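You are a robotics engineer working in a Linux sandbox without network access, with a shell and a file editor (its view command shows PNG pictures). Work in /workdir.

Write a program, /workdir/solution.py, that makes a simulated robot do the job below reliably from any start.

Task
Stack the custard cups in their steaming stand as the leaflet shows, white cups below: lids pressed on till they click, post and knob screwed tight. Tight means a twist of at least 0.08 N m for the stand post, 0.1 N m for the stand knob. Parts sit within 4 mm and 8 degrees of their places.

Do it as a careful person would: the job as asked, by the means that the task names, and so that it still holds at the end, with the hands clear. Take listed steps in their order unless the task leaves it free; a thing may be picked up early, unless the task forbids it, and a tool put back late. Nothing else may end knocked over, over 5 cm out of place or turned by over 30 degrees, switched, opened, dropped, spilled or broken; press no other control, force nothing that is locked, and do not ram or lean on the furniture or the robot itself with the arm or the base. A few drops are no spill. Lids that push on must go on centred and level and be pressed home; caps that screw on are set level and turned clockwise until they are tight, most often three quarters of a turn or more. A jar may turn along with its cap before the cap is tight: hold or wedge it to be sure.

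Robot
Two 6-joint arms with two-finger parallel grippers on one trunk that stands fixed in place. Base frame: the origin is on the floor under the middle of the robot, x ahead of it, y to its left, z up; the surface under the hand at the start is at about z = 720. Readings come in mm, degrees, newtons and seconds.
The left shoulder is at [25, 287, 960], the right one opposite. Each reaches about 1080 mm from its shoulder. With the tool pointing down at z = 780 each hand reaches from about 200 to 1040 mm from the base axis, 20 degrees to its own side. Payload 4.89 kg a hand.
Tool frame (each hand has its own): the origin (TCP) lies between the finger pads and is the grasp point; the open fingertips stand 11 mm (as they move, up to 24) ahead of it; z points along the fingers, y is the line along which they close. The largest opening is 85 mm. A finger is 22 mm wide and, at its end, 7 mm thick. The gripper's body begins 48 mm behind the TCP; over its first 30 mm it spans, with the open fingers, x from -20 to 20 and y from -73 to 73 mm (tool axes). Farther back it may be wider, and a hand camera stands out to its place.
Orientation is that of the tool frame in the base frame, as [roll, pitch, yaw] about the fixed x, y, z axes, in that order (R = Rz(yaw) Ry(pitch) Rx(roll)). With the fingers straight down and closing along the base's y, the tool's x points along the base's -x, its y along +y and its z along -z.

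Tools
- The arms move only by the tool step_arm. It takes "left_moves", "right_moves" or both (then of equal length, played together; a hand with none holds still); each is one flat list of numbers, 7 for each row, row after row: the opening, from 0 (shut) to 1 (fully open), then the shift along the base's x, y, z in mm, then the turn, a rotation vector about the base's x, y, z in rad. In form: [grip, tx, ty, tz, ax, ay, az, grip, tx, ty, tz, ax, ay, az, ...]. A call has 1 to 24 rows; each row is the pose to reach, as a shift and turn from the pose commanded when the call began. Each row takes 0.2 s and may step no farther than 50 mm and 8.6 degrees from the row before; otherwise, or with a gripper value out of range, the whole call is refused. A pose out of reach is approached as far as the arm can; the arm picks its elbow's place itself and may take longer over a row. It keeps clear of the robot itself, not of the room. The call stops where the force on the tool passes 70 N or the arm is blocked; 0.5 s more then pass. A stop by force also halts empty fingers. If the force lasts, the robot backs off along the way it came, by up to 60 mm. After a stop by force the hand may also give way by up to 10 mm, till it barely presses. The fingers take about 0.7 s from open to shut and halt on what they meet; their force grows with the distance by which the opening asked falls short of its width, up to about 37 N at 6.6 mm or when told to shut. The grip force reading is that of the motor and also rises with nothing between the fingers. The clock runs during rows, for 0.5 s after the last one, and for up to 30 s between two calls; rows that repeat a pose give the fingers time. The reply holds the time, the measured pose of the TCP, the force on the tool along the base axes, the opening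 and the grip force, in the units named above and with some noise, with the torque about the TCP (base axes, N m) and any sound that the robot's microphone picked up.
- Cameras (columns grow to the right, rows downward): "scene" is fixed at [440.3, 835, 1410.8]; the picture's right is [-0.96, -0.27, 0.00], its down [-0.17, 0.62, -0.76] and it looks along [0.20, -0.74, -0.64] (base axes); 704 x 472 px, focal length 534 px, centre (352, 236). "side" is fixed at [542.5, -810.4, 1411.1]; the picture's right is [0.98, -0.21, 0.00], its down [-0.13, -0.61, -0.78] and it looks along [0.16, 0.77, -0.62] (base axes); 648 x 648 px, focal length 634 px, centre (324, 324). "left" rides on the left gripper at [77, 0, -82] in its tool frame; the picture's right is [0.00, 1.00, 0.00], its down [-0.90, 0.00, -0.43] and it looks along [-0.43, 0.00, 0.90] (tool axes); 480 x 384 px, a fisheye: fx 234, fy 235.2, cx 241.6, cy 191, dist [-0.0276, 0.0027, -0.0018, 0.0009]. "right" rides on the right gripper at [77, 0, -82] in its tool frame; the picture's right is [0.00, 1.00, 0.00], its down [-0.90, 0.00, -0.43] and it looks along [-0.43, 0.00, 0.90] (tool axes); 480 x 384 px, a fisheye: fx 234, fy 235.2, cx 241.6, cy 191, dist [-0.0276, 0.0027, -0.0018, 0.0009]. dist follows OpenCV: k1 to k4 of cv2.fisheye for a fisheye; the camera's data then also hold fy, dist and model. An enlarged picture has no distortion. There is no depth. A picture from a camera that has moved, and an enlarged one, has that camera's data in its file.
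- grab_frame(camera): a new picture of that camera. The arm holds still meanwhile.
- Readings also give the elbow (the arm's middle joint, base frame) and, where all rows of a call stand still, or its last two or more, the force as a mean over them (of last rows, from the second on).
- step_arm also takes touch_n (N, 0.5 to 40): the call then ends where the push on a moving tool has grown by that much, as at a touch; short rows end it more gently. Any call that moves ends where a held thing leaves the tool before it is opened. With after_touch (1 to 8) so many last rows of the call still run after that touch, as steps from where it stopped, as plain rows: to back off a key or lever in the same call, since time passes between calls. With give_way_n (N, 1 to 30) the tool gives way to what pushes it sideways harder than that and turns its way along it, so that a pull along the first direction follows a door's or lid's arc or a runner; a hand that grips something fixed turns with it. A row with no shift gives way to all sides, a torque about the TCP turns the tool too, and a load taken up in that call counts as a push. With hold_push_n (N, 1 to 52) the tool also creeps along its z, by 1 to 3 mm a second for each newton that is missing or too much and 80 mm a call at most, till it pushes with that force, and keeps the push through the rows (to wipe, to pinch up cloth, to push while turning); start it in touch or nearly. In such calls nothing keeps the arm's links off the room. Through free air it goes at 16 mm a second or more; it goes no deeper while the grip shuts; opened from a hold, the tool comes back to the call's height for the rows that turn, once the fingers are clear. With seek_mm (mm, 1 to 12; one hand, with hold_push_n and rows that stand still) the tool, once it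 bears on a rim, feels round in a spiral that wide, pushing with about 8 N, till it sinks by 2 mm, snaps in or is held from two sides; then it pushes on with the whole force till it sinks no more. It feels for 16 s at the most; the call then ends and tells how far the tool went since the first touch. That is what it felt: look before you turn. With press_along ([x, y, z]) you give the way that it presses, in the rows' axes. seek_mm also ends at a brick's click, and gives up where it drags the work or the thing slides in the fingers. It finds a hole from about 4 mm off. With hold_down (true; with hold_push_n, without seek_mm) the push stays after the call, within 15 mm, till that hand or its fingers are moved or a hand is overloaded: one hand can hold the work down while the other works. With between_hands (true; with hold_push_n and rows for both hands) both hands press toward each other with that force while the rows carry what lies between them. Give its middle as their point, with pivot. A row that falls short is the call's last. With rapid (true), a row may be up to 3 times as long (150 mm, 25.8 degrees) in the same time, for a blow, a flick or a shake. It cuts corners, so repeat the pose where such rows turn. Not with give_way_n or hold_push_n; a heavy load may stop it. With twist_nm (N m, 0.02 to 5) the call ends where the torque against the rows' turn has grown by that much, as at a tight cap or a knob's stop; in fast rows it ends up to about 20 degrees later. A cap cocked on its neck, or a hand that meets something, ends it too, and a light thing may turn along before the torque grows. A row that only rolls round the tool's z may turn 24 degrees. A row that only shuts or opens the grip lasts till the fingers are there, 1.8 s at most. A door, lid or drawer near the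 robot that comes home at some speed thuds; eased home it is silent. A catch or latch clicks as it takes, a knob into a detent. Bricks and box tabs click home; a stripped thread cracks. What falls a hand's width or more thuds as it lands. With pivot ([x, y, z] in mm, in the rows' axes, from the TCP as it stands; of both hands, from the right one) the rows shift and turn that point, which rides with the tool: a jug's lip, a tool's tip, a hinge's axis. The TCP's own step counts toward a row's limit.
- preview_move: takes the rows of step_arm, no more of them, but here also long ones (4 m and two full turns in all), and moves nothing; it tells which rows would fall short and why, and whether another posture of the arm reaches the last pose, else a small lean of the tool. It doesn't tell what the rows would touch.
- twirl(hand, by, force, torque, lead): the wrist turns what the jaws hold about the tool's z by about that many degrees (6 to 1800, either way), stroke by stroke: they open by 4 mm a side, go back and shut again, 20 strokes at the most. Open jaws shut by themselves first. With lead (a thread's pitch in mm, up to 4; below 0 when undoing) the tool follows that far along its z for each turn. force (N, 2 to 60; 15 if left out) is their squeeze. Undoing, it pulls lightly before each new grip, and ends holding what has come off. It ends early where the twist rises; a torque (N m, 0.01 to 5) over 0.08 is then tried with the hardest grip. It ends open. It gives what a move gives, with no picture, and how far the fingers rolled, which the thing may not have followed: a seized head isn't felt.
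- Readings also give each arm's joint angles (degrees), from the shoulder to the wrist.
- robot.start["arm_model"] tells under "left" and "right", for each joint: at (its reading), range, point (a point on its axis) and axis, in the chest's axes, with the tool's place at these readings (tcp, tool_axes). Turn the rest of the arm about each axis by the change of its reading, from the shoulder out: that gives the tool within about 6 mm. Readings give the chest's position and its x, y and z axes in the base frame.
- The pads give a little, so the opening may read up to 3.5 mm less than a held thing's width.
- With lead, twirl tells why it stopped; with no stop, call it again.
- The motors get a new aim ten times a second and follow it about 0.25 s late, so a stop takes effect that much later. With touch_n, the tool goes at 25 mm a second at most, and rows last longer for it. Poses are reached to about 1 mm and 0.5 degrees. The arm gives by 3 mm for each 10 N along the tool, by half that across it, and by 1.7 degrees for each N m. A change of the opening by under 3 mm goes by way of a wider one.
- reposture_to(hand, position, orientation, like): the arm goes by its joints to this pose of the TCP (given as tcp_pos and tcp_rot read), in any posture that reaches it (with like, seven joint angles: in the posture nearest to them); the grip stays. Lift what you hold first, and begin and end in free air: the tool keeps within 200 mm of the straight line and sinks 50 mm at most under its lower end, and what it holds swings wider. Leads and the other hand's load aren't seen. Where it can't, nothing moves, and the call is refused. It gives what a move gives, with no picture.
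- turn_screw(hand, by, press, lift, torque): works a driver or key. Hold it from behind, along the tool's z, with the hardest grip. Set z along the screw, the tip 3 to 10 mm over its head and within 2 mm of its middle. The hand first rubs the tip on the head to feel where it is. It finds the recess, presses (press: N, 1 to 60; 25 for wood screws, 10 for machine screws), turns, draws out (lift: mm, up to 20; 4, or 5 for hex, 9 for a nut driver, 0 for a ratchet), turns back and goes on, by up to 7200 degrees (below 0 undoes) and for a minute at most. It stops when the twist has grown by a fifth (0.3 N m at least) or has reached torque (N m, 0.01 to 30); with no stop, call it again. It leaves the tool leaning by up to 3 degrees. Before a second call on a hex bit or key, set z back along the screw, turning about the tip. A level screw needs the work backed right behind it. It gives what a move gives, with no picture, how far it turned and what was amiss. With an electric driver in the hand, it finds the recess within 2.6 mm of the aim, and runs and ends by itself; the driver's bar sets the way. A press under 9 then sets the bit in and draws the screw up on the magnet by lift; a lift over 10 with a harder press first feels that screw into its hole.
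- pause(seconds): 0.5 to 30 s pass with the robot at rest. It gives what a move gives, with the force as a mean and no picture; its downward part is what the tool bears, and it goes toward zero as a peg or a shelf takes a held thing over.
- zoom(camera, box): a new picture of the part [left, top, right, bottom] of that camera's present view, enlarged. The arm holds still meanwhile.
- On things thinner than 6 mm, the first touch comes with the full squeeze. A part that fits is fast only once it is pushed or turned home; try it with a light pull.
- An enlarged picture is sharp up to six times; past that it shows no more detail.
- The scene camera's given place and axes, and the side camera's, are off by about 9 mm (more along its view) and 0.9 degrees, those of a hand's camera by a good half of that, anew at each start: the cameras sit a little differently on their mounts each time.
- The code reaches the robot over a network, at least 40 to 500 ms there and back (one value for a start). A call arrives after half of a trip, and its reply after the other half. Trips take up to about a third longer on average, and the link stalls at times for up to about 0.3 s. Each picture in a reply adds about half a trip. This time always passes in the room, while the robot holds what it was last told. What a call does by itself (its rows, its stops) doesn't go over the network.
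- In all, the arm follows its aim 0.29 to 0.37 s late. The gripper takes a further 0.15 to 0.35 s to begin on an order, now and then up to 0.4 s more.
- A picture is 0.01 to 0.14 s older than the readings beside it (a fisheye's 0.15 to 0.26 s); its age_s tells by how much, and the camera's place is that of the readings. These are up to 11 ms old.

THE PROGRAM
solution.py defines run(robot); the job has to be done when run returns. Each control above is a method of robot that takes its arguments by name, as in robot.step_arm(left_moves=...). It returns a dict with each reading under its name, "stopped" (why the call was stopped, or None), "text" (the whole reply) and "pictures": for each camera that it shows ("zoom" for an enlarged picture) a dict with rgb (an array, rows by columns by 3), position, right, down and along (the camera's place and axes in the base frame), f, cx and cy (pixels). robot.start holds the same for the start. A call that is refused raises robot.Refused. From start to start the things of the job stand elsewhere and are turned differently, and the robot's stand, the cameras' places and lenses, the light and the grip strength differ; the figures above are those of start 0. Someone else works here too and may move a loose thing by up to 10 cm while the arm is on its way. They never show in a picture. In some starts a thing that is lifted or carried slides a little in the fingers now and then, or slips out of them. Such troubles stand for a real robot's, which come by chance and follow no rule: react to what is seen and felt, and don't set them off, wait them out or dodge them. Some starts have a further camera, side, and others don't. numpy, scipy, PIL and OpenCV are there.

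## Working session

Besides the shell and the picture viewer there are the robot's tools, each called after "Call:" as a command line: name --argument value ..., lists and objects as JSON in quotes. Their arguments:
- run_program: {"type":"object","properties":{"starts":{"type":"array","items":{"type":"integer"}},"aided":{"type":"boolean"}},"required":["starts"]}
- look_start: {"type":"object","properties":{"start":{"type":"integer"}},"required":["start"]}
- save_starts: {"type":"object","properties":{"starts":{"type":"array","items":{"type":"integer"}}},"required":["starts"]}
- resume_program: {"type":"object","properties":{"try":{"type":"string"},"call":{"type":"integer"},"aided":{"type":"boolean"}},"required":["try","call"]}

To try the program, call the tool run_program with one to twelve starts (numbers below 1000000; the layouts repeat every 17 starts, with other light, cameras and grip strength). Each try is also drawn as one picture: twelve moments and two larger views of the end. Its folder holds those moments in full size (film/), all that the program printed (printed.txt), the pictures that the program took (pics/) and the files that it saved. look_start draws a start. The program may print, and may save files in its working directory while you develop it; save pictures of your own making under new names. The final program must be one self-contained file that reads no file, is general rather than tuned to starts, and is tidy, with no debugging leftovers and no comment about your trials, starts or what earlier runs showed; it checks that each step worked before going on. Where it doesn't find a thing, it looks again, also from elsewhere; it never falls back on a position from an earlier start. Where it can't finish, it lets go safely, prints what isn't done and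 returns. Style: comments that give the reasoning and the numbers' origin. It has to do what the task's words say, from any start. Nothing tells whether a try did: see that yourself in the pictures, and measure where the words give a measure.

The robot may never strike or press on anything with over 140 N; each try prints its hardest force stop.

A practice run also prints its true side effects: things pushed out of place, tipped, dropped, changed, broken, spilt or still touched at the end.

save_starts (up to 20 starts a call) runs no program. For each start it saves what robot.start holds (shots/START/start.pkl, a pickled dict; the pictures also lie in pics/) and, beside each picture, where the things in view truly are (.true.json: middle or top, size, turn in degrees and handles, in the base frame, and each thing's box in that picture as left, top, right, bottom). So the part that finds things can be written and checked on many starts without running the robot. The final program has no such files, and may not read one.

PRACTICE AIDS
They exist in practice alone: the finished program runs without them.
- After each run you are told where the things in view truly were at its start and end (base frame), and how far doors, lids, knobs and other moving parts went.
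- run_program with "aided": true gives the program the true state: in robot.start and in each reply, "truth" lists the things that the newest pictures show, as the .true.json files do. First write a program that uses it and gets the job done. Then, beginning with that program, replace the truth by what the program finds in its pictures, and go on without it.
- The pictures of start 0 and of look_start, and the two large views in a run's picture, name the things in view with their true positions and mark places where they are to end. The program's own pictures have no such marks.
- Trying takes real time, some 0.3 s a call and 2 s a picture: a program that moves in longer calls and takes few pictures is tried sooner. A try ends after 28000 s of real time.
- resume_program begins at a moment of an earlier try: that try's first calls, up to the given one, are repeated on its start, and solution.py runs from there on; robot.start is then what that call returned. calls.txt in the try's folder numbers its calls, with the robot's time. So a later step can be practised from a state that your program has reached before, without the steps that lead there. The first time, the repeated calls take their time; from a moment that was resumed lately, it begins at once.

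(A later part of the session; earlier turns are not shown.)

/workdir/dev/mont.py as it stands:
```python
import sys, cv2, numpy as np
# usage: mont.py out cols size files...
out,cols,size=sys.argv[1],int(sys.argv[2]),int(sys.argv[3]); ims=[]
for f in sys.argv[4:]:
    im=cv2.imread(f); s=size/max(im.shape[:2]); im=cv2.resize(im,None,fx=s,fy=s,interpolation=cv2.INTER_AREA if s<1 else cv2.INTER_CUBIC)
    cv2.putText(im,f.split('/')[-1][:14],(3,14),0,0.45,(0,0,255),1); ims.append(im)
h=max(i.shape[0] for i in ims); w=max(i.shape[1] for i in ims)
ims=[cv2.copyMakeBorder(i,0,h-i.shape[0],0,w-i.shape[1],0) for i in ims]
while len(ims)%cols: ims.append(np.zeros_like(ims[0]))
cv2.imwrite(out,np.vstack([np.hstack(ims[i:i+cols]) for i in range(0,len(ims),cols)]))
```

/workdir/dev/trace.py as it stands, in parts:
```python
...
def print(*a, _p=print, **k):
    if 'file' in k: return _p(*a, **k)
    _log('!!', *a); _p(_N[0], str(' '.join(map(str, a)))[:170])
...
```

Call:
run_program --starts '[162,163,164,165,166,167,168,169,170,171,172,173]'

```text
start 162: the program ran to its end; ended at 1059 s after 382 calls; force stops 0; side effects: none; picture: runs/032_start162/film.png
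truly, at the start (base frame, mm): stand foot middle [931.0, 199.0, 742.0], turned -89.0 degrees; cup tier middle [932.0, 407.0, 756.0], turned -89.0 degrees; vanilla custard cup middle [797.0, 469.0, 749.0], turned 15.0 degrees; vanilla custard cup middle [792.0, 269.0, 749.0], turned -89.0 degrees; vanilla custard cup middle [794.0, 339.0, 749.0], turned 170.0 degrees; cup tier middle [940.0, -9.0, 756.0], turned -89.0 degrees; chocolate custard cup middle [768.0, 83.0, 749.0], turned -66.0 degrees; chocolate custard cup middle [715.0, -210.0, 749.0], turned -36.0 degrees; chocolate custard cup middle [864.0, -310.0, 741.0], turned 75.0 degrees; drip cover middle [718.0, 612.0, 737.0], turned -78.0 degrees; stand post middle [979.0, -170.0, 799.0], turned -89.0 degrees; cup lid middle [703.0, 382.0, 734.0], turned 33.0 degrees; cup lid middle [686.0, 278.0, 734.0], turned 116.0 degrees; cup lid middle [710.0, 175.0, 734.0], turned -89.0 degrees; cup lid middle [811.0, -56.0, 734.0], turned 95.0 degrees; cup lid middle [672.0, 35.0, 734.0], turned -117.0 degrees
truly, at the end (base frame, mm): stand foot middle [901.0, 216.0, 742.0], turned -89.0 degrees; cup tier middle [901.0, 216.0, 772.0], turned -90.0 degrees; vanilla custard cup middle [929.0, 262.0, 769.0], turned 107.0 degrees; vanilla custard cup middle [849.0, 217.0, 769.0], turned -129.0 degrees; vanilla custard cup middle [928.0, 171.0, 769.0], turned 21.0 degrees; cup tier middle [902.0, 216.0, 828.0], turned -90.0 degrees; chocolate custard cup middle [928.0, 262.0, 825.0], turned -26.0 degrees; chocolate custard cup middle [927.0, 171.0, 825.0], turned -27.0 degrees; chocolate custard cup middle [849.0, 216.0, 825.0], turned 116.0 degrees; drip cover middle [901.0, 215.0, 865.0], turned -122.0 degrees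; stand post middle [901.0, 216.0, 816.0], turned -56.0 degrees; cup lid middle [849.0, 217.0, 788.0], turned -8.0 degrees; cup lid middle [929.0, 262.0, 788.0], turned 134.0 degrees; cup lid middle [928.0, 171.0, 788.0], turned -130.0 degrees; cup lid middle [849.0, 216.0, 844.0], turned 114.0 degrees; cup lid middle [927.0, 171.0, 844.0], turned -126.0 degrees

start 163: the program ran to its end; ended at 1108 s after 414 calls; force stops 0; side effects: none; picture: runs/032_start163/film.png
truly, at the start (base frame, mm): stand foot middle [928.0, 190.0, 742.0], turned -90.0 degrees; cup tier middle [933.0, 398.0, 756.0], turned -90.0 degrees; vanilla custard cup middle [792.0, 372.0, 749.0], turned -173.0 degrees; vanilla custard cup middle [795.0, 298.0, 749.0], turned -173.0 degrees; vanilla custard cup middle [785.0, -147.0, 749.0], turned -16.0 degrees; cup tier middle [933.0, -18.0, 756.0], turned -90.0 degrees; chocolate custard cup middle [788.0, -38.0, 749.0], turned 90.0 degrees; chocolate custard cup middle [674.0, -210.0, 749.0], turned 178.0 degrees; chocolate custard cup middle [1038.0, -207.0, 747.0], turned 85.0 degrees; drip cover middle [746.0, 590.0, 737.0], turned 98.0 degrees; stand post middle [968.0, -180.0, 799.0], turned -90.0 degrees; cup lid middle [708.0, 340.0, 734.0], turned 58.0 degrees; cup lid middle [677.0, 239.0, 734.0], turned 148.0 degrees; cup lid middle [675.0, 139.0, 734.0], turned -147.0 degrees; cup lid middle [787.0, 128.0, 734.0], turned -2.0 degrees; cup lid middle [671.0, 12.0, 734.0], turned -97.0 degrees
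truly, at the end (base frame, mm): stand foot middle [899.0, 207.0, 742.0], turned -90.0 degrees; cup tier middle [899.0, 207.0, 772.0], turned -90.0 degrees; vanilla custard cup middle [927.0, 161.0, 769.0], turned 90.0 degrees; vanilla custard cup middle [925.0, 251.0, 769.0], turned -34.0 degrees; vanilla custard cup middle [846.0, 206.0, 769.0], turned 14.0 degrees; cup tier middle [899.0, 207.0, 828.0], turned -90.0 degrees; chocolate custard cup middle [925.0, 162.0, 825.0], turned 89.0 degrees; chocolate custard cup middle [926.0, 252.0, 825.0], turned -123.0 degrees; chocolate custard cup middle [847.0, 207.0, 825.0], turned 104.0 degrees; drip cover middle [898.0, 206.0, 865.0], turned 78.0 degrees; stand post middle [899.0, 207.0, 816.0], turned -58.0 degrees; cup lid middle [846.0, 206.0, 788.0], turned 99.0 degrees; cup lid middle [927.0, 161.0, 788.0], turned 118.0 degrees; cup lid middle [925.0, 251.0, 788.0], turned -116.0 degrees; cup lid middle [925.0, 162.0, 844.0], turned -33.0 degrees; cup lid middle [926.0, 252.0, 844.0], turned -58.0 degrees
Setback with 4 parts stacked: the white cup is not where it was seen

start 164: the program ran to its end; ended at 1026 s after 377 calls; force stops 0; side effects: none; picture: runs/032_start164/film.png
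truly, at the start (base frame, mm): stand foot middle [778.0, 240.0, 742.0], turned -90.0 degrees; cup tier middle [783.0, 448.0, 756.0], turned -90.0 degrees; vanilla custard cup middle [640.0, 405.0, 749.0], turned -90.0 degrees; vanilla custard cup middle [640.0, 313.0, 749.0], turned -90.0 degrees; vanilla custard cup middle [640.0, 221.0, 749.0], turned -90.0 degrees; cup tier middle [783.0, 32.0, 756.0], turned -90.0 degrees; chocolate custard cup middle [623.0, 128.0, 749.0], turned -49.0 degrees; chocolate custard cup middle [614.0, -181.0, 749.0], turned -60.0 degrees; chocolate custard cup middle [725.0, -224.0, 741.0], turned -134.0 degrees; drip cover middle [632.0, 671.0, 737.0], turned 51.0 degrees; stand post middle [818.0, -130.0, 799.0], turned -90.0 degrees; cup lid middle [556.0, 405.0, 734.0], turned -90.0 degrees; cup lid middle [556.0, 313.0, 734.0], turned -90.0 degrees; cup lid middle [544.0, 233.0, 734.0], turned -167.0 degrees; cup lid middle [512.0, 133.0, 733.0], turned 176.0 degrees; cup lid middle [609.0, -77.0, 734.0], turned -113.0 degrees
truly, at the end (base frame, mm): stand foot middle [778.0, 240.0, 742.0], turned -90.0 degrees; cup tier middle [779.0, 240.0, 828.0], turned -90.0 degrees; vanilla custard cup middle [804.0, 287.0, 769.0], turned -79.0 degrees; vanilla custard cup middle [806.0, 194.0, 769.0], turned -109.0 degrees; vanilla custard cup middle [726.0, 239.0, 769.0], turned -119.0 degrees; cup tier middle [778.0, 239.0, 772.0], turned -89.0 degrees; chocolate custard cup middle [804.0, 193.0, 825.0], turned -51.0 degrees; chocolate custard cup middle [805.0, 285.0, 825.0], turned 0.0 degrees; chocolate custard cup middle [727.0, 240.0, 825.0], turned -95.0 degrees; drip cover middle [779.0, 240.0, 865.0], turned 11.0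 degrees; stand post middle [778.0, 240.0, 816.0], turned -57.0 degrees; cup lid middle [726.0, 239.0, 788.0], turned -58.0 degrees; cup lid middle [804.0, 287.0, 788.0], turned -99.0 degrees; cup lid middle [806.0, 194.0, 788.0], turned 174.0 degrees; cup lid middle [804.0, 193.0, 844.0], turned 165.0 degrees; cup lid middle [727.0, 240.0, 844.0], turned -83.0 degrees

start 165: the program ran to its end; ended at 1060 s after 386 calls; force stops 0; side effects: none; picture: runs/032_start165/film.png
truly, at the start (base frame, mm): stand foot middle [878.0, 190.0, 742.0], turned -90.0 degrees; cup tier middle [883.0, 398.0, 756.0], turned -90.0 degrees; vanilla custard cup middle [629.0, 436.0, 749.0], turned -68.0 degrees; vanilla custard cup middle [667.0, 249.0, 749.0], turned -99.0 degrees; vanilla custard cup middle [740.0, 171.0, 749.0], turned -90.0 degrees; cup tier middle [883.0, -18.0, 756.0], turned -90.0 degrees; chocolate custard cup middle [625.0, -35.0, 749.0], turned 152.0 degrees; chocolate custard cup middle [805.0, -153.0, 749.0], turned 85.0 degrees; chocolate custard cup middle [705.0, -158.0, 749.0], turned -61.0 degrees; drip cover middle [757.0, 597.0, 737.0], turned 11.0 degrees; stand post middle [918.0, -180.0, 799.0], turned -90.0 degrees; cup lid middle [722.0, 389.0, 734.0], turned 177.0 degrees; cup lid middle [613.0, 330.0, 733.0], turned -92.0 degrees; cup lid middle [612.0, 151.0, 733.0], turned 71.0 degrees; cup lid middle [656.0, 49.0, 734.0], turned -90.0 degrees; cup lid middle [830.0, -282.0, 726.0], turned -124.0 degrees
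truly, at the end (base frame, mm): stand foot middle [878.0, 190.0, 742.0], turned -90.0 degrees; cup tier middle [878.0, 190.0, 828.0], turned -92.0 degrees; vanilla custard cup middle [826.0, 189.0, 769.0], turned -88.0 degrees; vanilla custard cup middle [906.0, 145.0, 769.0], turned 161.0 degrees; vanilla custard cup middle [904.0, 235.0, 769.0], turned -60.0 degrees; cup tier middle [878.0, 190.0, 772.0], turned -90.0 degrees; chocolate custard cup middle [905.0, 234.0, 825.0], turned -159.0 degrees; chocolate custard cup middle [824.0, 192.0, 825.0], turned 104.0 degrees; chocolate custard cup middle [904.0, 143.0, 825.0], turned -55.0 degrees; drip cover middle [878.0, 190.0, 865.0], turned -21.0 degrees; stand post middle [878.0, 190.0, 816.0], turned -68.0 degrees; cup lid middle [904.0, 235.0, 788.0], turned -172.0 degrees; cup lid middle [826.0, 189.0, 788.0], turned -91.0 degrees; cup lid middle [906.0, 145.0, 788.0], turned 49.0 degrees; cup lid middle [905.0, 234.0, 844.0], turned -52.0 degrees; cup lid middle [824.0, 192.0, 844.0], turned -113.0 degrees
Setback with 15 parts stacked: the fingers met something on their way round the teal lid

start 166: the program ran to its end; ended at 1083 s after 389 calls; force stops 0; side effects: none; picture: runs/032_start166/film.png
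truly, at the start (base frame, mm): stand foot middle [828.0, 40.0, 742.0], turned -90.0 degrees; cup tier middle [833.0, 248.0, 756.0], turned -90.0 degrees; vanilla custard cup middle [690.0, 205.0, 749.0], turned -90.0 degrees; vanilla custard cup middle [690.0, 113.0, 749.0], turned -90.0 degrees; vanilla custard cup middle [690.0, 21.0, 749.0], turned -90.0 degrees; cup tier middle [833.0, -168.0, 756.0], turned -90.0 degrees; chocolate custard cup middle [690.0, -101.0, 749.0], turned -90.0 degrees; chocolate custard cup middle [835.0, -409.0, 745.0], turned -123.0 degrees; chocolate custard cup middle [701.0, -311.0, 749.0], turned 112.0 degrees; drip cover middle [621.0, 413.0, 737.0], turned 131.0 degrees; stand post middle [868.0, -330.0, 799.0], turned -90.0 degrees; cup lid middle [580.0, 239.0, 734.0], turned 54.0 degrees; cup lid middle [570.0, 111.0, 734.0], turned -78.0 degrees; cup lid middle [585.0, 13.0, 734.0], turned 153.0 degrees; cup lid middle [606.0, -101.0, 734.0], turned -90.0 degrees; cup lid middle [658.0, -403.0, 732.0], turned 134.0 degrees
truly, at the end (base frame, mm): stand foot middle [828.0, 40.0, 742.0], turned -90.0 degrees; cup tier middle [829.0, 40.0, 828.0], turned -92.0 degrees; vanilla custard cup middle [775.0, 40.0, 769.0], turned -90.0 degrees; vanilla custard cup middle [854.0, -6.0, 769.0], turned 140.0 degrees; vanilla custard cup middle [854.0, 87.0, 769.0], turned -50.0 degrees; cup tier middle [828.0, 40.0, 772.0], turned -90.0 degrees; chocolate custard cup middle [856.0, 85.0, 825.0], turned -40.0 degrees; chocolate custard cup middle [777.0, 43.0, 825.0], turned -86.0 degrees; chocolate custard cup middle [854.0, -7.0, 825.0], turned 89.0 degrees; drip cover middle [829.0, 40.0, 865.0], turned 98.0 degrees; stand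 post middle [828.0, 40.0, 816.0], turned -68.0 degrees; cup lid middle [775.0, 40.0, 788.0], turned 23.0 degrees; cup lid middle [854.0, 87.0, 788.0], turned -38.0 degrees; cup lid middle [854.0, -6.0, 788.0], turned -157.0 degrees; cup lid middle [854.0, -7.0, 844.0], turned -92.0 degrees; cup lid middle [777.0, 43.0, 844.0], turned 173.0 degrees

start 167: the program ran to its end; ended at 1158 s after 391 calls; force stops 0; side effects: none; picture: runs/032_start167/film.png
truly, at the start (base frame, mm): stand foot middle [828.0, 90.0, 742.0], turned -90.0 degrees; cup tier middle [833.0, 298.0, 756.0], turned -90.0 degrees; vanilla custard cup middle [586.0, 183.0, 749.0], turned 94.0 degrees; vanilla custard cup middle [690.0, 137.0, 749.0], turned -90.0 degrees; vanilla custard cup middle [690.0, 71.0, 749.0], turned -90.0 degrees; cup tier middle [833.0, -118.0, 756.0], turned -90.0 degrees; chocolate custard cup middle [685.0, -32.0, 749.0], turned -125.0 degrees; chocolate custard cup middle [655.0, -144.0, 749.0], turned -163.0 degrees; chocolate custard cup middle [851.0, -359.0, 745.0], turned 94.0 degrees; drip cover middle [693.0, 519.0, 737.0], turned 150.0 degrees; stand post middle [868.0, -280.0, 799.0], turned -90.0 degrees; cup lid middle [564.0, 269.0, 733.0], turned 159.0 degrees; cup lid middle [563.0, -24.0, 733.0], turned -71.0 degrees; cup lid middle [606.0, 71.0, 734.0], turned -90.0 degrees; cup lid middle [710.0, -268.0, 734.0], turned -98.0 degrees; cup lid middle [738.0, -353.0, 732.0], turned -163.0 degrees
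truly, at the end (base frame, mm): stand foot middle [828.0, 90.0, 742.0], turned -90.0 degrees; cup tier middle [829.0, 90.0, 828.0], turned -92.0 degrees; vanilla custard cup middle [855.0, 136.0, 769.0], turned 124.0 degrees; vanilla custard cup middle [777.0, 91.0, 769.0], turned 20.0 degrees; vanilla custard cup middle [854.0, 44.0, 769.0], turned -140.0 degrees; cup tier middle [829.0, 90.0, 772.0], turned -90.0 degrees; chocolate custard cup middle [853.0, 44.0, 825.0], turned -117.0 degrees; chocolate custard cup middle [856.0, 134.0, 825.0], turned -116.0 degrees; chocolate custard cup middle [777.0, 91.0, 825.0], turned 132.0 degrees; drip cover middle [828.0, 89.0, 865.0], turned 117.0 degrees; stand post middle [828.0, 90.0, 816.0], turned -60.0 degrees; cup lid middle [777.0, 91.0, 788.0], turned 10.0 degrees; cup lid middle [855.0, 136.0, 788.0], turned -21.0 degrees; cup lid middle [854.0, 44.0, 788.0], turned -111.0 degrees; cup lid middle [853.0, 44.0, 844.0], turned -99.0 degrees; cup lid middle [777.0, 91.0, 844.0], turned -124.0 degrees

start 168: the program ran to its end; ended at 1088 s after 396 calls; force stops 0; side effects: none; picture: runs/032_start168/film.png
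truly, at the start (base frame, mm): stand foot middle [828.0, 140.0, 742.0], turned -90.0 degrees; cup tier middle [833.0, 348.0, 756.0], turned -90.0 degrees; vanilla custard cup middle [700.0, 295.0, 749.0], turned 136.0 degrees; vanilla custard cup middle [690.0, 213.0, 749.0], turned -90.0 degrees; vanilla custard cup middle [678.0, 147.0, 749.0], turned -2.0 degrees; cup tier middle [833.0, -68.0, 756.0], turned -90.0 degrees; chocolate custard cup middle [689.0, -78.0, 749.0], turned 55.0 degrees; chocolate custard cup middle [668.0, -283.0, 749.0], turned 1.0 degrees; chocolate custard cup middle [823.0, -355.0, 741.0], turned 55.0 degrees; drip cover middle [660.0, 475.0, 737.0], turned -90.0 degrees; stand post middle [868.0, -230.0, 799.0], turned -90.0 degrees; cup lid middle [565.0, 319.0, 734.0], turned 35.0 degrees; cup lid middle [576.0, 217.0, 734.0], turned 92.0 degrees; cup lid middle [563.0, 126.0, 733.0], turned -114.0 degrees; cup lid middle [565.0, -1.0, 734.0], turned 5.0 degrees; cup lid middle [588.0, -94.0, 734.0], turned -75.0 degrees
truly, at the end (base frame, mm): stand foot middle [828.0, 140.0, 742.0], turned -90.0 degrees; cup tier middle [829.0, 141.0, 828.0], turned -91.0 degrees; vanilla custard cup middle [854.0, 187.0, 769.0], turned 126.0 degrees; vanilla custard cup middle [854.0, 94.0, 769.0], turned -149.0 degrees; vanilla custard cup middle [775.0, 140.0, 769.0], turned 9.0 degrees; cup tier middle [828.0, 141.0, 772.0], turned -90.0 degrees; chocolate custard cup middle [857.0, 185.0, 825.0], turned 95.0 degrees; chocolate custard cup middle [854.0, 94.0, 825.0], turned 4.0 degrees; chocolate custard cup middle [775.0, 141.0, 825.0], turned 94.0 degrees; drip cover middle [829.0, 141.0, 865.0], turned -123.0 degrees; stand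 post middle [828.0, 140.0, 816.0], turned -57.0 degrees; cup lid middle [775.0, 140.0, 788.0], turned 62.0 degrees; cup lid middle [854.0, 187.0, 788.0], turned 94.0 degrees; cup lid middle [854.0, 94.0, 788.0], turned -131.0 degrees; cup lid middle [857.0, 185.0, 844.0], turned 55.0 degrees; cup lid middle [854.0, 94.0, 844.0], turned -75.0 degrees
Setback with 10 parts stacked: the brown cup slipped out of the fingers

start 169: the program ran to its end; ended at 1211 s after 394 calls; force stops 0; side effects: none; picture: runs/032_start169/film.png
truly, at the start (base frame, mm): stand foot middle [778.0, 190.0, 742.0], turned -90.0 degrees; cup tier middle [783.0, 398.0, 756.0], turned -90.0 degrees; vanilla custard cup middle [640.0, 411.0, 749.0], turned 13.0 degrees; vanilla custard cup middle [605.0, 260.0, 749.0], turned 8.0 degrees; vanilla custard cup middle [641.0, 137.0, 749.0], turned -166.0 degrees; cup tier middle [783.0, -18.0, 756.0], turned -90.0 degrees; chocolate custard cup middle [635.0, -81.0, 749.0], turned -143.0 degrees; chocolate custard cup middle [591.0, -217.0, 749.0], turned -44.0 degrees; chocolate custard cup middle [696.0, -263.0, 745.0], turned -106.0 degrees; drip cover middle [670.0, 591.0, 737.0], turned -176.0 degrees; stand post middle [818.0, -180.0, 799.0], turned -90.0 degrees; cup lid middle [522.0, 417.0, 734.0], turned 13.0 degrees; cup lid middle [525.0, 249.0, 734.0], turned -78.0 degrees; cup lid middle [532.0, 157.0, 734.0], turned 151.0 degrees; cup lid middle [556.0, 49.0, 734.0], turned -90.0 degrees; cup lid middle [516.0, -59.0, 734.0], turned -180.0 degrees
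truly, at the end (base frame, mm): stand foot middle [778.0, 188.0, 742.0], turned -90.0 degrees; cup tier middle [777.0, 188.0, 828.0], turned -89.0 degrees; vanilla custard cup middle [804.0, 234.0, 769.0], turned 23.0 degrees; vanilla custard cup middle [804.0, 142.0, 769.0], turned -11.0 degrees; vanilla custard cup middle [725.0, 189.0, 769.0], turned -155.0 degrees; cup tier middle [778.0, 188.0, 772.0], turned -90.0 degrees; chocolate custard cup middle [803.0, 143.0, 825.0], turned -133.0 degrees; chocolate custard cup middle [802.0, 235.0, 825.0], turned 15.0 degrees; chocolate custard cup middle [723.0, 187.0, 825.0], turned -66.0 degrees; drip cover middle [778.0, 189.0, 865.0], turned 147.0 degrees; stand post middle [778.0, 188.0, 816.0], turned -67.0 degrees; cup lid middle [804.0, 234.0, 788.0], turned 13.0 degrees; cup lid middle [725.0, 189.0, 788.0], turned -118.0 degrees; cup lid middle [804.0, 142.0, 788.0], turned 141.0 degrees; cup lid middle [802.0, 235.0, 844.0], turned -50.0 degrees; cup lid middle [803.0, 143.0, 844.0], turned -160.0 degrees

start 170: the program ran to its end; ended at 1135 s after 410 calls; force stops 0; side effects: none; picture: runs/032_start170/film.png
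truly, at the start (base frame, mm): stand foot middle [830.0, 53.0, 742.0], turned -91.0 degrees; cup tier middle [839.0, 261.0, 756.0], turned -91.0 degrees; vanilla custard cup middle [826.0, 400.0, 749.0], turned -70.0 degrees; vanilla custard cup middle [694.0, 129.0, 749.0], turned -91.0 degrees; vanilla custard cup middle [604.0, -2.0, 749.0], turned 101.0 degrees; cup tier middle [831.0, -155.0, 756.0], turned -91.0 degrees; chocolate custard cup middle [674.0, -98.0, 749.0], turned -3.0 degrees; chocolate custard cup middle [835.0, -387.0, 747.0], turned -125.0 degrees; chocolate custard cup middle [676.0, -390.0, 746.0], turned 133.0 degrees; drip cover middle [669.0, 391.0, 737.0], turned -91.0 degrees; stand post middle [863.0, -318.0, 799.0], turned -91.0 degrees; cup lid middle [602.0, 253.0, 734.0], turned -120.0 degrees; cup lid middle [586.0, 135.0, 734.0], turned 117.0 degrees; cup lid middle [698.0, 246.0, 734.0], turned 113.0 degrees; cup lid middle [590.0, -97.0, 734.0], turned 166.0 degrees; cup lid middle [604.0, -176.0, 734.0], turned -91.0 degrees
truly, at the end (base frame, mm): stand foot middle [830.0, 53.0, 742.0], turned -91.0 degrees; cup tier middle [830.0, 53.0, 828.0], turned -88.0 degrees; vanilla custard cup middle [776.0, 52.0, 769.0], turned -49.0 degrees; vanilla custard cup middle [856.0, 6.0, 769.0], turned -41.0 degrees; vanilla custard cup middle [855.0, 98.0, 769.0], turned 150.0 degrees; cup tier middle [829.0, 53.0, 772.0], turned -90.0 degrees; chocolate custard cup middle [855.0, 100.0, 825.0], turned 49.0 degrees; chocolate custard cup middle [777.0, 51.0, 825.0], turned -80.0 degrees; chocolate custard cup middle [857.0, 8.0, 825.0], turned 121.0 degrees; drip cover middle [830.0, 54.0, 865.0], turned -131.0 degrees;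 stand post middle [830.0, 53.0, 816.0], turned -70.0 degrees; cup lid middle [856.0, 6.0, 788.0], turned -140.0 degrees; cup lid middle [855.0, 98.0, 788.0], turned 157.0 degrees; cup lid middle [776.0, 52.0, 788.0], turned 154.0 degrees; cup lid middle [857.0, 8.0, 844.0], turned 166.0 degrees; cup lid middle [855.0, 100.0, 844.0], turned -28.0 degrees
Setback with 3 parts stacked: the white cup slipped out of the fingers

start 171: the program ran to its end; ended at 1062 s after 406 calls; force stops 0; side effects: none; picture: runs/032_start171/film.png
truly, at the start (base frame, mm): stand foot middle [828.0, 140.0, 742.0], turned -90.0 degrees; cup tier middle [833.0, 348.0, 756.0], turned -90.0 degrees; vanilla custard cup middle [687.0, 288.0, 749.0], turned 113.0 degrees; vanilla custard cup middle [690.0, 213.0, 749.0], turned -90.0 degrees; vanilla custard cup middle [690.0, 121.0, 749.0], turned -90.0 degrees; cup tier middle [848.0, -59.0, 756.0], turned 5.0 degrees; chocolate custard cup middle [690.0, -1.0, 749.0], turned -90.0 degrees; chocolate custard cup middle [690.0, -93.0, 749.0], turned -90.0 degrees; chocolate custard cup middle [614.0, -270.0, 749.0], turned -120.0 degrees; drip cover middle [660.0, 475.0, 737.0], turned -90.0 degrees; stand post middle [868.0, -230.0, 799.0], turned -90.0 degrees; cup lid middle [606.0, 305.0, 734.0], turned -90.0 degrees; cup lid middle [606.0, 213.0, 734.0], turned -90.0 degrees; cup lid middle [601.0, 87.0, 734.0], turned -112.0 degrees; cup lid middle [752.0, -243.0, 734.0], turned 98.0 degrees; cup lid middle [605.0, -55.0, 734.0], turned 105.0 degrees
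truly, at the end (base frame, mm): stand foot middle [828.0, 140.0, 742.0], turned -90.0 degrees; cup tier middle [828.0, 140.0, 828.0], turned -93.0 degrees; vanilla custard cup middle [856.0, 93.0, 769.0], turned 93.0 degrees; vanilla custard cup middle [776.0, 139.0, 769.0], turned -82.0 degrees; vanilla custard cup middle [854.0, 185.0, 769.0], turned -60.0 degrees; cup tier middle [829.0, 140.0, 772.0], turned 30.0 degrees; chocolate custard cup middle [852.0, 94.0, 825.0], turned -92.0 degrees; chocolate custard cup middle [857.0, 184.0, 825.0], turned -41.0 degrees; chocolate custard cup middle [777.0, 143.0, 825.0], turned -53.0 degrees; drip cover middle [828.0, 140.0, 865.0], turned -125.0 degrees; stand post middle [828.0, 140.0, 816.0], turned -58.0 degrees; cup lid middle [776.0, 139.0, 788.0], turned -50.0 degrees; cup lid middle [856.0, 93.0, 788.0], turned -91.0 degrees; cup lid middle [854.0, 185.0, 788.0], turned -70.0 degrees; cup lid middle [777.0, 143.0, 844.0], turned 128.0 degrees; cup lid middle [857.0, 184.0, 844.0], turned 156.0 degrees
Setback with 4 parts stacked: the white cup is not where it was seen

start 172: the program ran to its end; ended at 1101 s after 397 calls; force stops 0; side effects: none; picture: runs/032_start172/film.png
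truly, at the start (base frame, mm): stand foot middle [878.0, 40.0, 742.0], turned -90.0 degrees; cup tier middle [883.0, 248.0, 756.0], turned -90.0 degrees; vanilla custard cup middle [740.0, 205.0, 749.0], turned -90.0 degrees; vanilla custard cup middle [740.0, 113.0, 749.0], turned -90.0 degrees; vanilla custard cup middle [740.0, 21.0, 749.0], turned -90.0 degrees; cup tier middle [899.0, -147.0, 756.0], turned -89.0 degrees; chocolate custard cup middle [660.0, -11.0, 749.0], turned 94.0 degrees; chocolate custard cup middle [746.0, -98.0, 749.0], turned -5.0 degrees; chocolate custard cup middle [1058.0, -272.0, 741.0], turned 15.0 degrees; drip cover middle [677.0, 466.0, 737.0], turned -46.0 degrees; stand post middle [918.0, -330.0, 799.0], turned -90.0 degrees; cup lid middle [633.0, 216.0, 734.0], turned 35.0 degrees; cup lid middle [658.0, 72.0, 734.0], turned 82.0 degrees; cup lid middle [638.0, -198.0, 734.0], turned 116.0 degrees; cup lid middle [662.0, -86.0, 734.0], turned 171.0 degrees; cup lid middle [761.0, -410.0, 731.0], turned -113.0 degrees
truly, at the end (base frame, mm): stand foot middle [848.0, 66.0, 742.0], turned -92.0 degrees; cup tier middle [848.0, 67.0, 772.0], turned -89.0 degrees; vanilla custard cup middle [872.0, 113.0, 769.0], turned -60.0 degrees; vanilla custard cup middle [794.0, 66.0, 769.0], turned -118.0 degrees; vanilla custard cup middle [875.0, 21.0, 769.0], turned -29.0 degrees; cup tier middle [848.0, 66.0, 828.0], turned -89.0 degrees; chocolate custard cup middle [876.0, 22.0, 825.0], turned 105.0 degrees; chocolate custard cup middle [874.0, 112.0, 825.0], turned 46.0 degrees; chocolate custard cup middle [795.0, 65.0, 825.0], turned -23.0 degrees; drip cover middle [848.0, 66.0, 865.0], turned -76.0 degrees; stand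 post middle [848.0, 66.0, 816.0], turned -58.0 degrees; cup lid middle [875.0, 21.0, 788.0], turned 16.0 degrees; cup lid middle [794.0, 66.0, 788.0], turned 73.0 degrees; cup lid middle [872.0, 113.0, 788.0], turned 176.0 degrees; cup lid middle [874.0, 112.0, 844.0], turned -138.0 degrees; cup lid middle [795.0, 65.0, 844.0], turned -82.0 degrees

start 173: the program ran to its end; ended at 1091 s after 387 calls; force stops 0; side effects: none; picture: runs/032_start173/film.png
truly, at the start (base frame, mm): stand foot middle [875.0, 108.0, 742.0], turned -88.0 degrees; cup tier middle [875.0, 316.0, 756.0], turned -88.0 degrees; vanilla custard cup middle [734.0, 230.0, 749.0], turned 167.0 degrees; vanilla custard cup middle [846.0, 450.0, 749.0], turned 87.0 degrees; vanilla custard cup middle [738.0, 85.0, 749.0], turned -88.0 degrees; cup tier middle [873.0, -84.0, 756.0], turned -177.0 degrees; chocolate custard cup middle [734.0, -16.0, 749.0], turned -169.0 degrees; chocolate custard cup middle [821.0, -249.0, 749.0], turned -98.0 degrees; chocolate custard cup middle [852.0, -408.0, 741.0], turned -149.0 degrees; drip cover middle [698.0, 438.0, 737.0], turned -88.0 degrees; stand post middle [925.0, -261.0, 799.0], turned -88.0 degrees; cup lid middle [649.0, 267.0, 734.0], turned -88.0 degrees; cup lid middle [651.0, 175.0, 734.0], turned -88.0 degrees; cup lid middle [611.0, 77.0, 733.0], turned 43.0 degrees; cup lid middle [656.0, -20.0, 734.0], turned 81.0 degrees; cup lid middle [643.0, -145.0, 734.0], turned 24.0 degrees
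truly, at the end (base frame, mm): stand foot middle [875.0, 108.0, 742.0], turned -88.0 degrees; cup tier middle [875.0, 109.0, 772.0], turned -89.0 degrees; vanilla custard cup middle [901.0, 154.0, 769.0], turned -83.0 degrees; vanilla custard cup middle [901.0, 63.0, 769.0], turned 58.0 degrees; vanilla custard cup middle [822.0, 106.0, 769.0], turned -76.0 degrees; cup tier middle [875.0, 108.0, 828.0], turned 154.0 degrees; chocolate custard cup middle [898.0, 154.0, 825.0], turned -124.0 degrees; chocolate custard cup middle [904.0, 64.0, 825.0], turned -15.0 degrees; chocolate custard cup middle [821.0, 104.0, 825.0], turned -94.0 degrees; drip cover middle [875.0, 107.0, 865.0], turned -94.0 degrees; stand post middle [875.0, 108.0, 816.0], turned -58.0 degrees; cup lid middle [901.0, 63.0, 788.0], turned -127.0 degrees; cup lid middle [901.0, 154.0, 788.0], turned -37.0 degrees; cup lid middle [822.0, 106.0, 788.0], turned 23.0 degrees; cup lid middle [898.0, 154.0, 844.0], turned 134.0 degrees; cup lid middle [904.0, 64.0, 844.0], turned 25.0 degrees
```

```bash
cd /workdir; for d in runs/032_start*; do echo "== $d"; cat $d/printed.txt | tail -5; done; ls runs/032_start162 runs/032_start162/film; ls runs/032_start162/pics | tail -6; python dev/mont.py /tmp/end.png 4 400 runs/032_start*/film/11_*; tail -22 runs/032_start162/calls.txt | cut -c1-260
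```

```text
== runs/032_start162
== runs/032_start163
Setback with 4 parts stacked: the white cup is not where it was seen
== runs/032_start164
== runs/032_start165
Setback with 15 parts stacked: the fingers met something on their way round the teal lid
== runs/032_start166
== runs/032_start167
== runs/032_start168
Setback with 10 parts stacked: the brown cup slipped out of the fingers
== runs/032_start169
== runs/032_start170
Setback with 3 parts stacked: the white cup slipped out of the fingers
== runs/032_start171
Setback with 4 parts stacked: the white cup is not where it was seen
== runs/032_start172
== runs/032_start173
runs/032_start162:
calls.txt
film
film.png
pics
printed.txt
solution.py

runs/032_start162/film:
00_0s.png
01_29s.png
02_82s.png
03_118s.png
04_153s.png
05_193s.png
06_309s.png
07_388s.png
08_486s.png
09_640s.png
10_790s.png
11_1059s.png
414_zoom.json
414_zoom.png
416_zoom.json
416_zoom.png
426_zoom.json
426_zoom.png
361 852.8 s step_arm
362 855.8 s step_arm
363 856.0 s zoom
364 856.4 s zoom
365 857.9 s step_arm
366 859.5 s step_arm
367 860.7 s step_arm
368 862.8 s step_arm
369 865.0 s step_arm
370 866.9 s step_arm
371 867.1 s zoom
372 869.7 s step_arm
373 869.9 s zoom
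374 872.0 s step_arm
375 873.9 s step_arm
376 943.5 s twirl
377 1012.8 s twirl
378 1050.6 s twirl
379 1051.9 s step_arm
380 1053.8 s step_arm
381 1053.9 s zoom
382 1059.0 s step_arm
```

View /tmp/end.png

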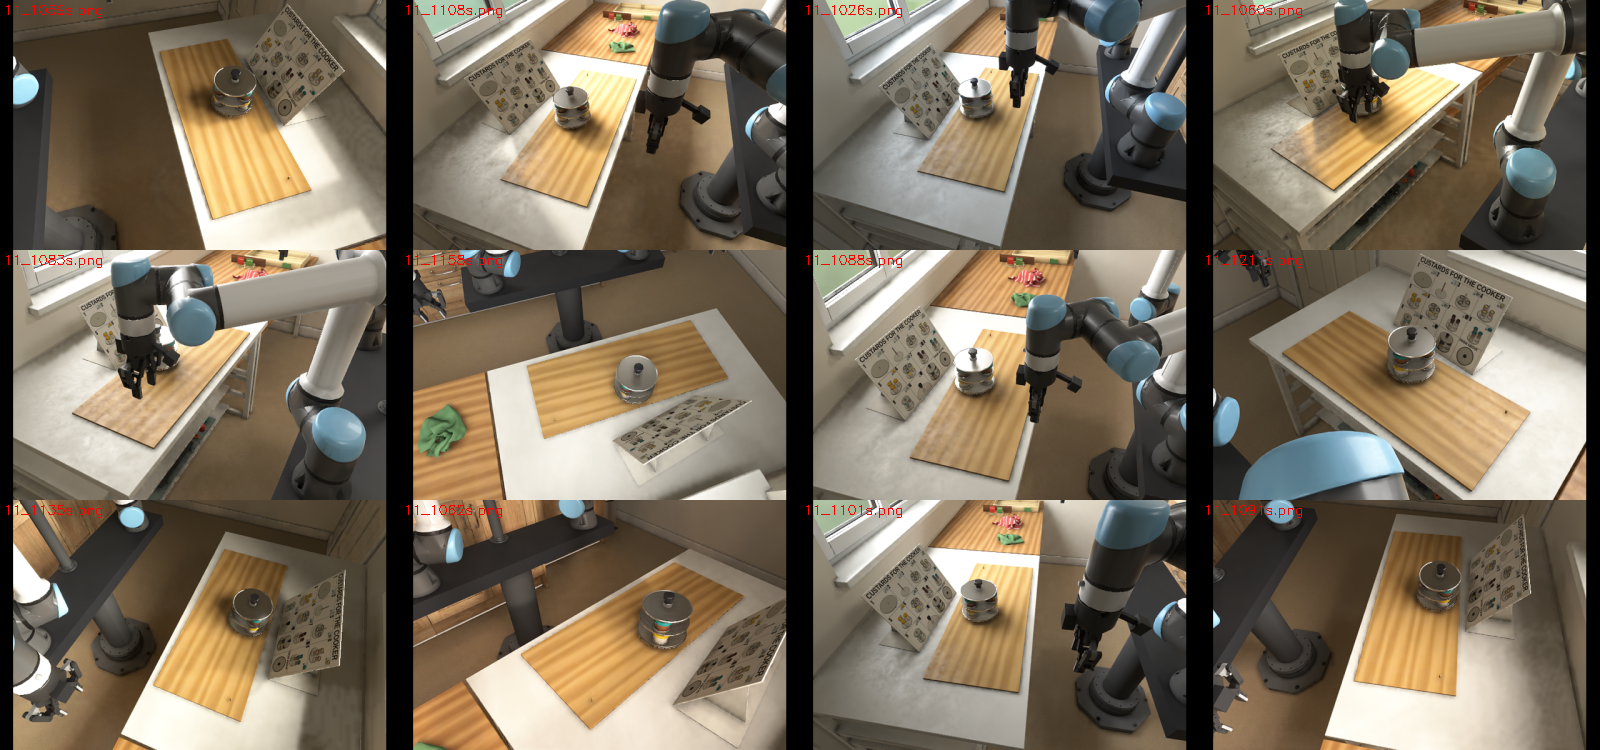

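```bash
cd /workdir; f=""; for d in runs/032_start*; do f="$f $(ls $d/pics/*_zoom.png | sort -V | tail -1)"; done; python dev/mont.py /tmp/knob.png 4 380 $f
python - <<'E'
import numpy as np
# end truth copied from the run's report: foot, foot turn, tier turns (low, up), lower cups, upper cups
D={162:((901,216),-89,(-90,-90),[(929,262),(849,217),(928,171)],[(928,262),(927,171),(849,216)]),
163:((899,207),-90,(-90,-90),[(927,161),(925,251),(846,206)],[(925,162),(926,252),(847,207)]),
164:((778,240),-90,(-89,-90),[(804,287),(806,194),(726,239)],[(804,193),(805,285),(727,240)]),
165:((878,190),-90,(-90,-92),[(826,189),(906,145),(904,235)],[(905,234),(824,192),(904,143)]),
166:((828,40),-90,(-90,-92),[(775,40),(854,-6),(854,87)],[(856,85),(777,43),(854,-7)]),
167:((828,90),-90,(-90,-92),[(855,136),(777,91),(854,44)],[(853,44),(856,134),(777,91)]),
168:((828,140),-90,(-90,-91),[(854,187),(854,94),(775,140)],[(857,185),(854,94),(775,141)]),
169:((778,188),-90,(-90,-89),[(804,234),(804,142),(725,189)],[(803,143),(802,235),(723,187)]),
170:((830,53),-91,(-90,-88),[(776,52),(856,6),(855,98)],[(855,100),(777,51),(857,8)]),
171:((828,140),-90,(-90,-93),[(856,93),(776,139),(854,185)],[(852,94),(857,184),(777,143)]),
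172:((848,66),-92,(-89,-89),[(872,113),(794,66),(875,21)],[(876,22),(874,112),(795,65)]),
173:((875,108),-88,(-89,-86),[(901,154),(901,63),(822,106)],[(898,154),(904,64),(821,104)])}
for s,(c,t,tt,lo,up) in D.items():
    def off(cups,turn):
        a=np.radians(turn+90+np.array([60,180,300])); P=np.array(c)+52.7*np.c_[np.cos(a),np.sin(a)]
        return max(np.linalg.norm(P-p,axis=1).min() for p in cups)
    print(s,'vs own tier %.1f %.1f'%(off(lo,tt[0]),off(up,tt[1])),' vs foot %.1f %.1f'%(off(lo,t),off(up,t)))
E
cmp solution.py runs/032_start173/solution.py && echo "solution.py is the tried one"; grep -n -i -E "start [0-9]|trial|earlier run|runs? show|debug|TODO" solution.py | head; sed -n 1,40p solution.py
```

```text
162 vs own tier 1.7 0.7  vs foot 2.5 1.5
163 vs own tier 1.7 0.9  vs foot 1.7 0.9
164 vs own tier 1.2 1.7  vs foot 1.7 1.7
165 vs own tier 1.8 1.3  vs foot 1.8 2.4
166 vs own tier 1.4 2.0  vs foot 1.4 3.4
167 vs own tier 2.0 1.9  vs foot 2.0 2.3
168 vs own tier 1.4 1.9  vs foot 1.4 2.7
169 vs own tier 1.0 2.3  vs foot 1.0 2.7
170 vs own tier 1.6 1.0  vs foot 2.3 2.9
171 vs own tier 2.1 1.6  vs foot 2.1 3.4
172 vs own tier 1.8 1.5  vs foot 4.6 4.1
173 vs own tier 1.2 1.5  vs foot 2.0 2.5
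solution.py is the tried one
374:        trial = self.between(start, goal, np.linspace(0, 1, 9))[:, :3, :3]
375:        turns = Rotation.from_matrix(trial[1:] @ trial[:-1].transpose(0, 2, 1))
814:        trial = Part(part.kind, start)
815:        fit([trial], views, spread, pose(trial.middle, start[:3, :3]), others, scales)
816:        return trial
846:    for trial in slid:          # once the pads barely hold it, it can tip sideways too
847:        fit([trial], [view], (6, 1.5, 5, 8, 20, spin), frame, scales=FINE)
950:        trial = resting(part.kind, part.middle, rotation)
951:        scores = matches(view, [trial], shifts, every)
952:        trial.pose, trial.quality = shifted(trial.pose, shifts[scores.argmax()]), scores.max()
"""Stack six custard cups in their steaming stand, in the order of the leaflet.

Every part is round, so each is described by a few circles and walls, and is
located by laying that outline over the edges in the hand cameras' pictures.
A part is looked at before it is taken and again in the fingers before it is
set down; each step is then checked by touch, sound or a further picture.

Lengths are in mm, angles in degrees, forces in N and torques in N m.  Poses
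are 4 x 4 matrices in the base frame unless they say otherwise.
"""
import math
from contextlib import suppress
from dataclasses import dataclass
from functools import cached_property
from itertools import islice, product

import cv2
import numpy as np
from scipy.ndimage import gaussian_filter1d, maximum_filter, maximum_filter1d, minimum_filter
from scipy.optimize import least_squares
from scipy.signal import fftconvolve
from scipy.spatial.transform import Rotation

TABLE = 720.0       # height of the table, as the task gives it
BOARD = TABLE + 8   # top of the wooden board on which most parts are laid out


class Setback(Exception):
    """A step went wrong in a way that a fresh look and a new attempt may cure."""


# ------------------------------------------------------------------ geometry

X, Y, Z = np.eye(3)
DOWN = np.diag([-1.0, 1.0, -1.0])   # fingers down, camera on the robot's side


def turn(axis, degrees):
    return Rotation.from_rotvec(np.multiply.outer(np.radians(degrees), axis)).as_matrix()
```

View /tmp/knob.png

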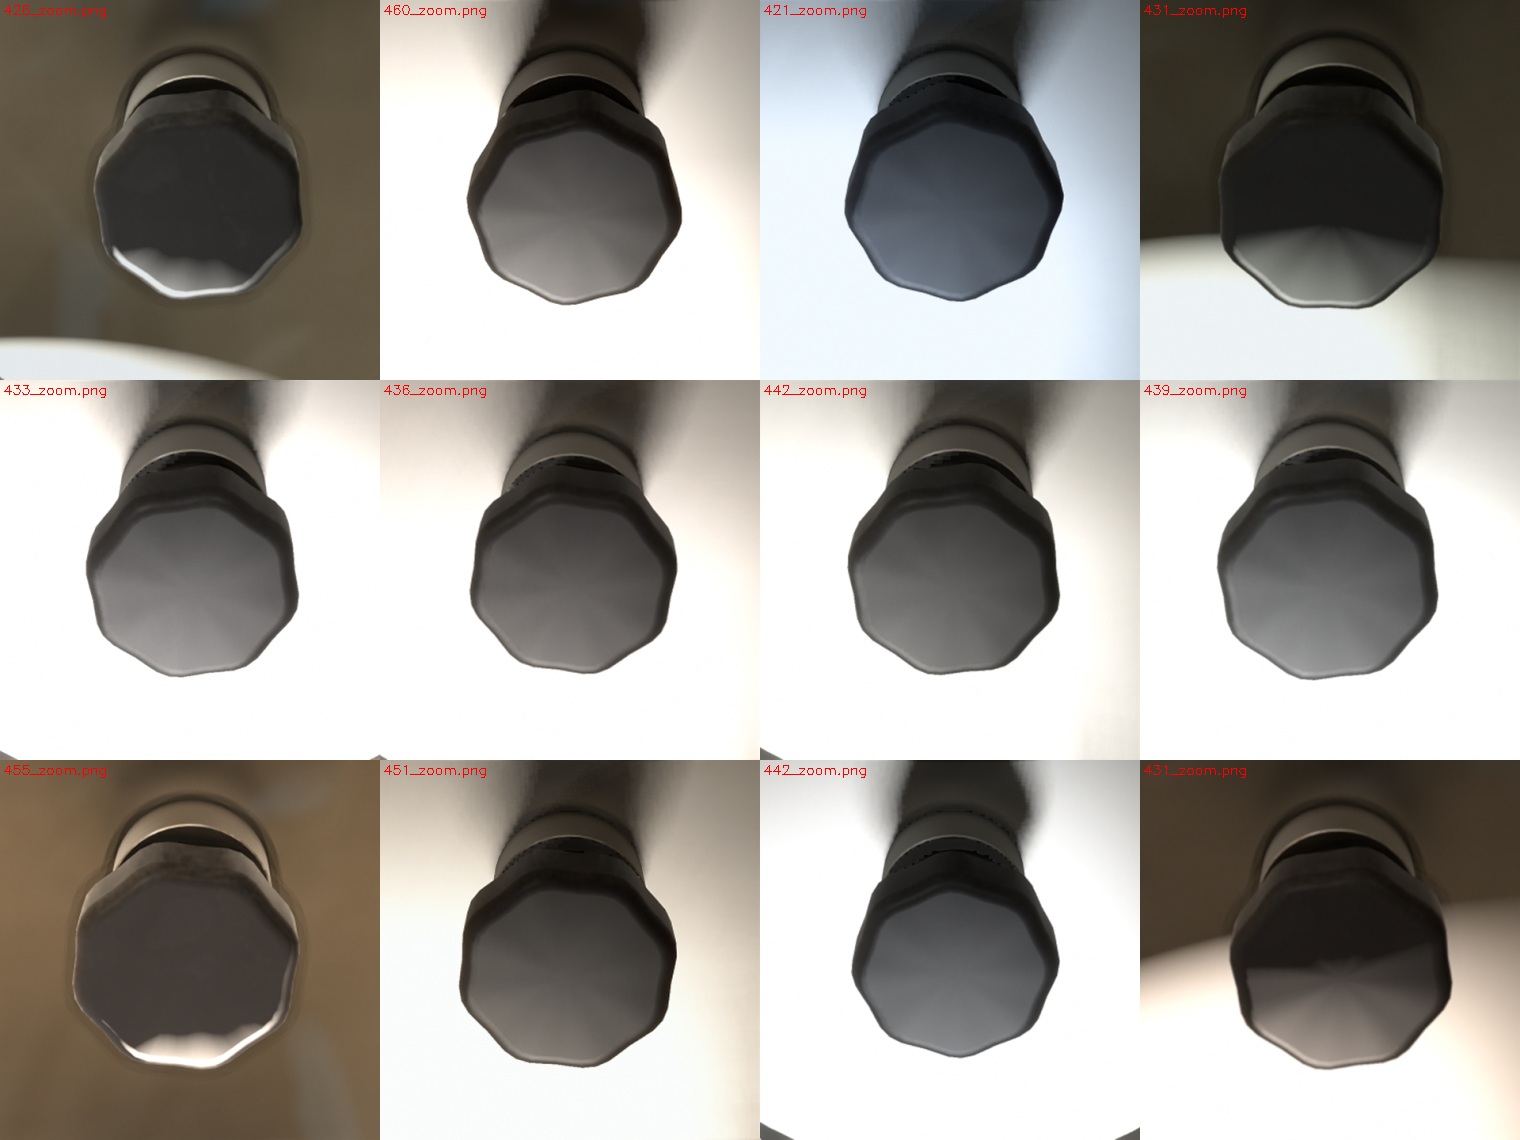

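```bash
cd /workdir; grep -n -E "def (screw|tighten|press|click|run|fit_lid|seat)" solution.py; grep -n -i -E "click|twirl" solution.py | cut -c1-150; sed -n '/^def run/,$p' solution.py
```

```text
1634:    def press(self, arm, force, **options):
1727:    def seat(self, arm, goal, guided):
1802:    def press_lid(self, lid):
1819:    def screw(self, part):
1922:def run(robot):
292:        self.clicked = False    # whether a lid was heard to snap on since this was last reset
315:        self.clicked |= "snap" in str(reply.get("heard"))
1729:        part, arm.clicked = arm.load, False
1734:            if arm.clicked:
1736:            return arm.clicked or part.pose[2, 3] - goal[2, 3] < 3
1803:        """Press with the shut fingers on a lid that was not heard to click."""
1811:        arm.clicked = False
1812:        for force in (25, 40):      # silence after both means that it had clicked already
1813:            if not arm.clicked:
1833:            stopped = arm.read(self.robot.twirl(hand=arm.side, by=1800, force=20,
def run(robot):
    Job(robot).work()
```

```bash
cd /workdir; sed -n 1800,1923p solution.py; grep -n -E "^TIGHT|TIGHT *=" solution.py
```

```text
        self.stack.append(part)

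    def press_lid(self, lid):
        """Press with the shut fingers on a lid that was not heard to click."""
        plan = self.table.plan(lid, lid.pose, 30, grasps(0, lid.shape.height, 0, (0, 10, 20)))
        if plan is None:
            raise Setback(f"no arm can press on the {lid.name}")
        arm, self.doubted = plan.arm, lid
        self.travel(arm, arm.drawn_in(shifted(plan.tool, Z * 30)), opening=0)
        if not arm.move(shifted(plan.tool, Z * 12), shifted(plan.tool, Z * -4), touch_n=TOUCH):
            raise Setback(f"the {lid.name} is not on its cup")
        arm.clicked = False
        for force in (25, 40):      # silence after both means that it had clicked already
            if not arm.clicked:
                self.press(arm, force)
        self.rise(arm, 60, opening=WIDEST * 0.8)
        self.check(arm, lid, lid.pose, 0)
        self.fast.add(lid)

    def screw(self, part):
        """Turn the post or the knob clockwise until the wrist feels it tight."""
        arm, grasp, self.doubted = self.table.nearest_arm(part), part.shape.grasps[0], part
        tools = holds(part, grasp)
        hold = shifted(tools[abs(arm.posture(part.pose @ tools)[1]).argmin()],
                       Z * THREADS[part.kind] / 2)
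        self.travel(arm, arm.drawn_in(shifted(part.pose @ hold, Z * 75)),
                    opening=grasp.width + SLACK)
        self.sight_stand(arm, part)
        tool = part.pose @ hold
        arm.go(shifted(tool, Z * (part.shape.height - grasp.height + grasp.bite + 8)))
        if arm.move(tool, touch_n=TOUCH):
            raise Setback(f"the fingers met something on their way round the {part.name}")
        for _ in range(5):      # one call makes two or three turns
            stopped = arm.read(self.robot.twirl(hand=arm.side, by=1800, force=20,
                                                torque=TORQUES[part.kind], lead=PITCH))
            if stopped:
                break
        arm.go(opening=grasp.width + SLACK)
        self.rise(arm, 70)
        if "twist" not in str(stopped):
            raise Setback(f"the {part.name} did not come tight")
        self.check(arm, part, part.pose, 0)
        self.fast.add(part)

    # ---- the whole

    def free_hand(self):
        """After a setback: put back what the hand holds, and get it out from among the parts."""
        arm = self.busy
        if arm is None:
            return
        self.table.mishaps.append(arm.pose)
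        if arm.load and arm.load.kind != "foot":
            with suppress(Setback):     # with no way back, it goes down where it is
                self.rise(arm, 30, stride=15)
                self.travel(arm, arm.drawn_in(shifted(arm.source, Z * 60)))
        if arm.load:
            self.set_down(arm)
        else:
            arm.go(opening=arm.opening + 10, rest=2)
            self.rise(arm, 50)

    def recover(self):
        """Find out how things stand after a setback."""
        self.free_hand()
        part, self.doubted = self.doubted, None
        if not self.ready or part is None:
            return
        if part.kind == "foot":
            return self.find_stand()
        (self.stack if part in self.stack else self.table.loose).remove(part)
        self.hunt(part)

    def prepare(self):
        for arm in self.arms:
            self.park(arm)
        self.survey()
        for arm in sorted(self.arms, key=lambda arm: arm is not self.busy):
            if not arm.calibrated:
                self.calibrate(arm)
        self.chart()
        self.draw_foot_near()
        self.ready = True

    def undone(self):
        """The steps that remain, in their order."""
        verbs = {"post": "screw tight", "knob": "screw tight", "lid": "press home"}
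        return ([f"{verbs[part.kind]} the {part.name}" for part in self.stack
                 if part.kind in verbs and part not in self.fast]
                + [f"stack the {name}" for name in ORDER[max(len(self.stack), 1):]])

    def proceed(self):
        if not self.ready:
            self.prepare()
        while self.undone():
            top, self.doubted = self.stack[-1], None
            if top.kind in THREADS and top not in self.fast:
                self.screw(top)
            elif top.kind == "lid" and top not in self.fast:
                self.press_lid(top)
            else:
                self.stack_next()

    def work(self):
        troubles, setbacks = (Setback, self.robot.Refused), []
        while self.undone() and setbacks.count(len(self.stack)) < PATIENCE:
            try:
                if setbacks:
                    self.recover()
                self.proceed()
            except troubles as setback:
                setbacks.append(len(self.stack))
                print(f"Setback with {len(self.stack)} parts stacked: {setback}")
        if self.undone():
            print("Not done:", ", ".join(self.undone()))
            with suppress(*troubles):
                self.free_hand()
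        if self.busy:
            with suppress(*troubles):
                self.park(self.busy)


def run(robot):
    Job(robot).work()
```

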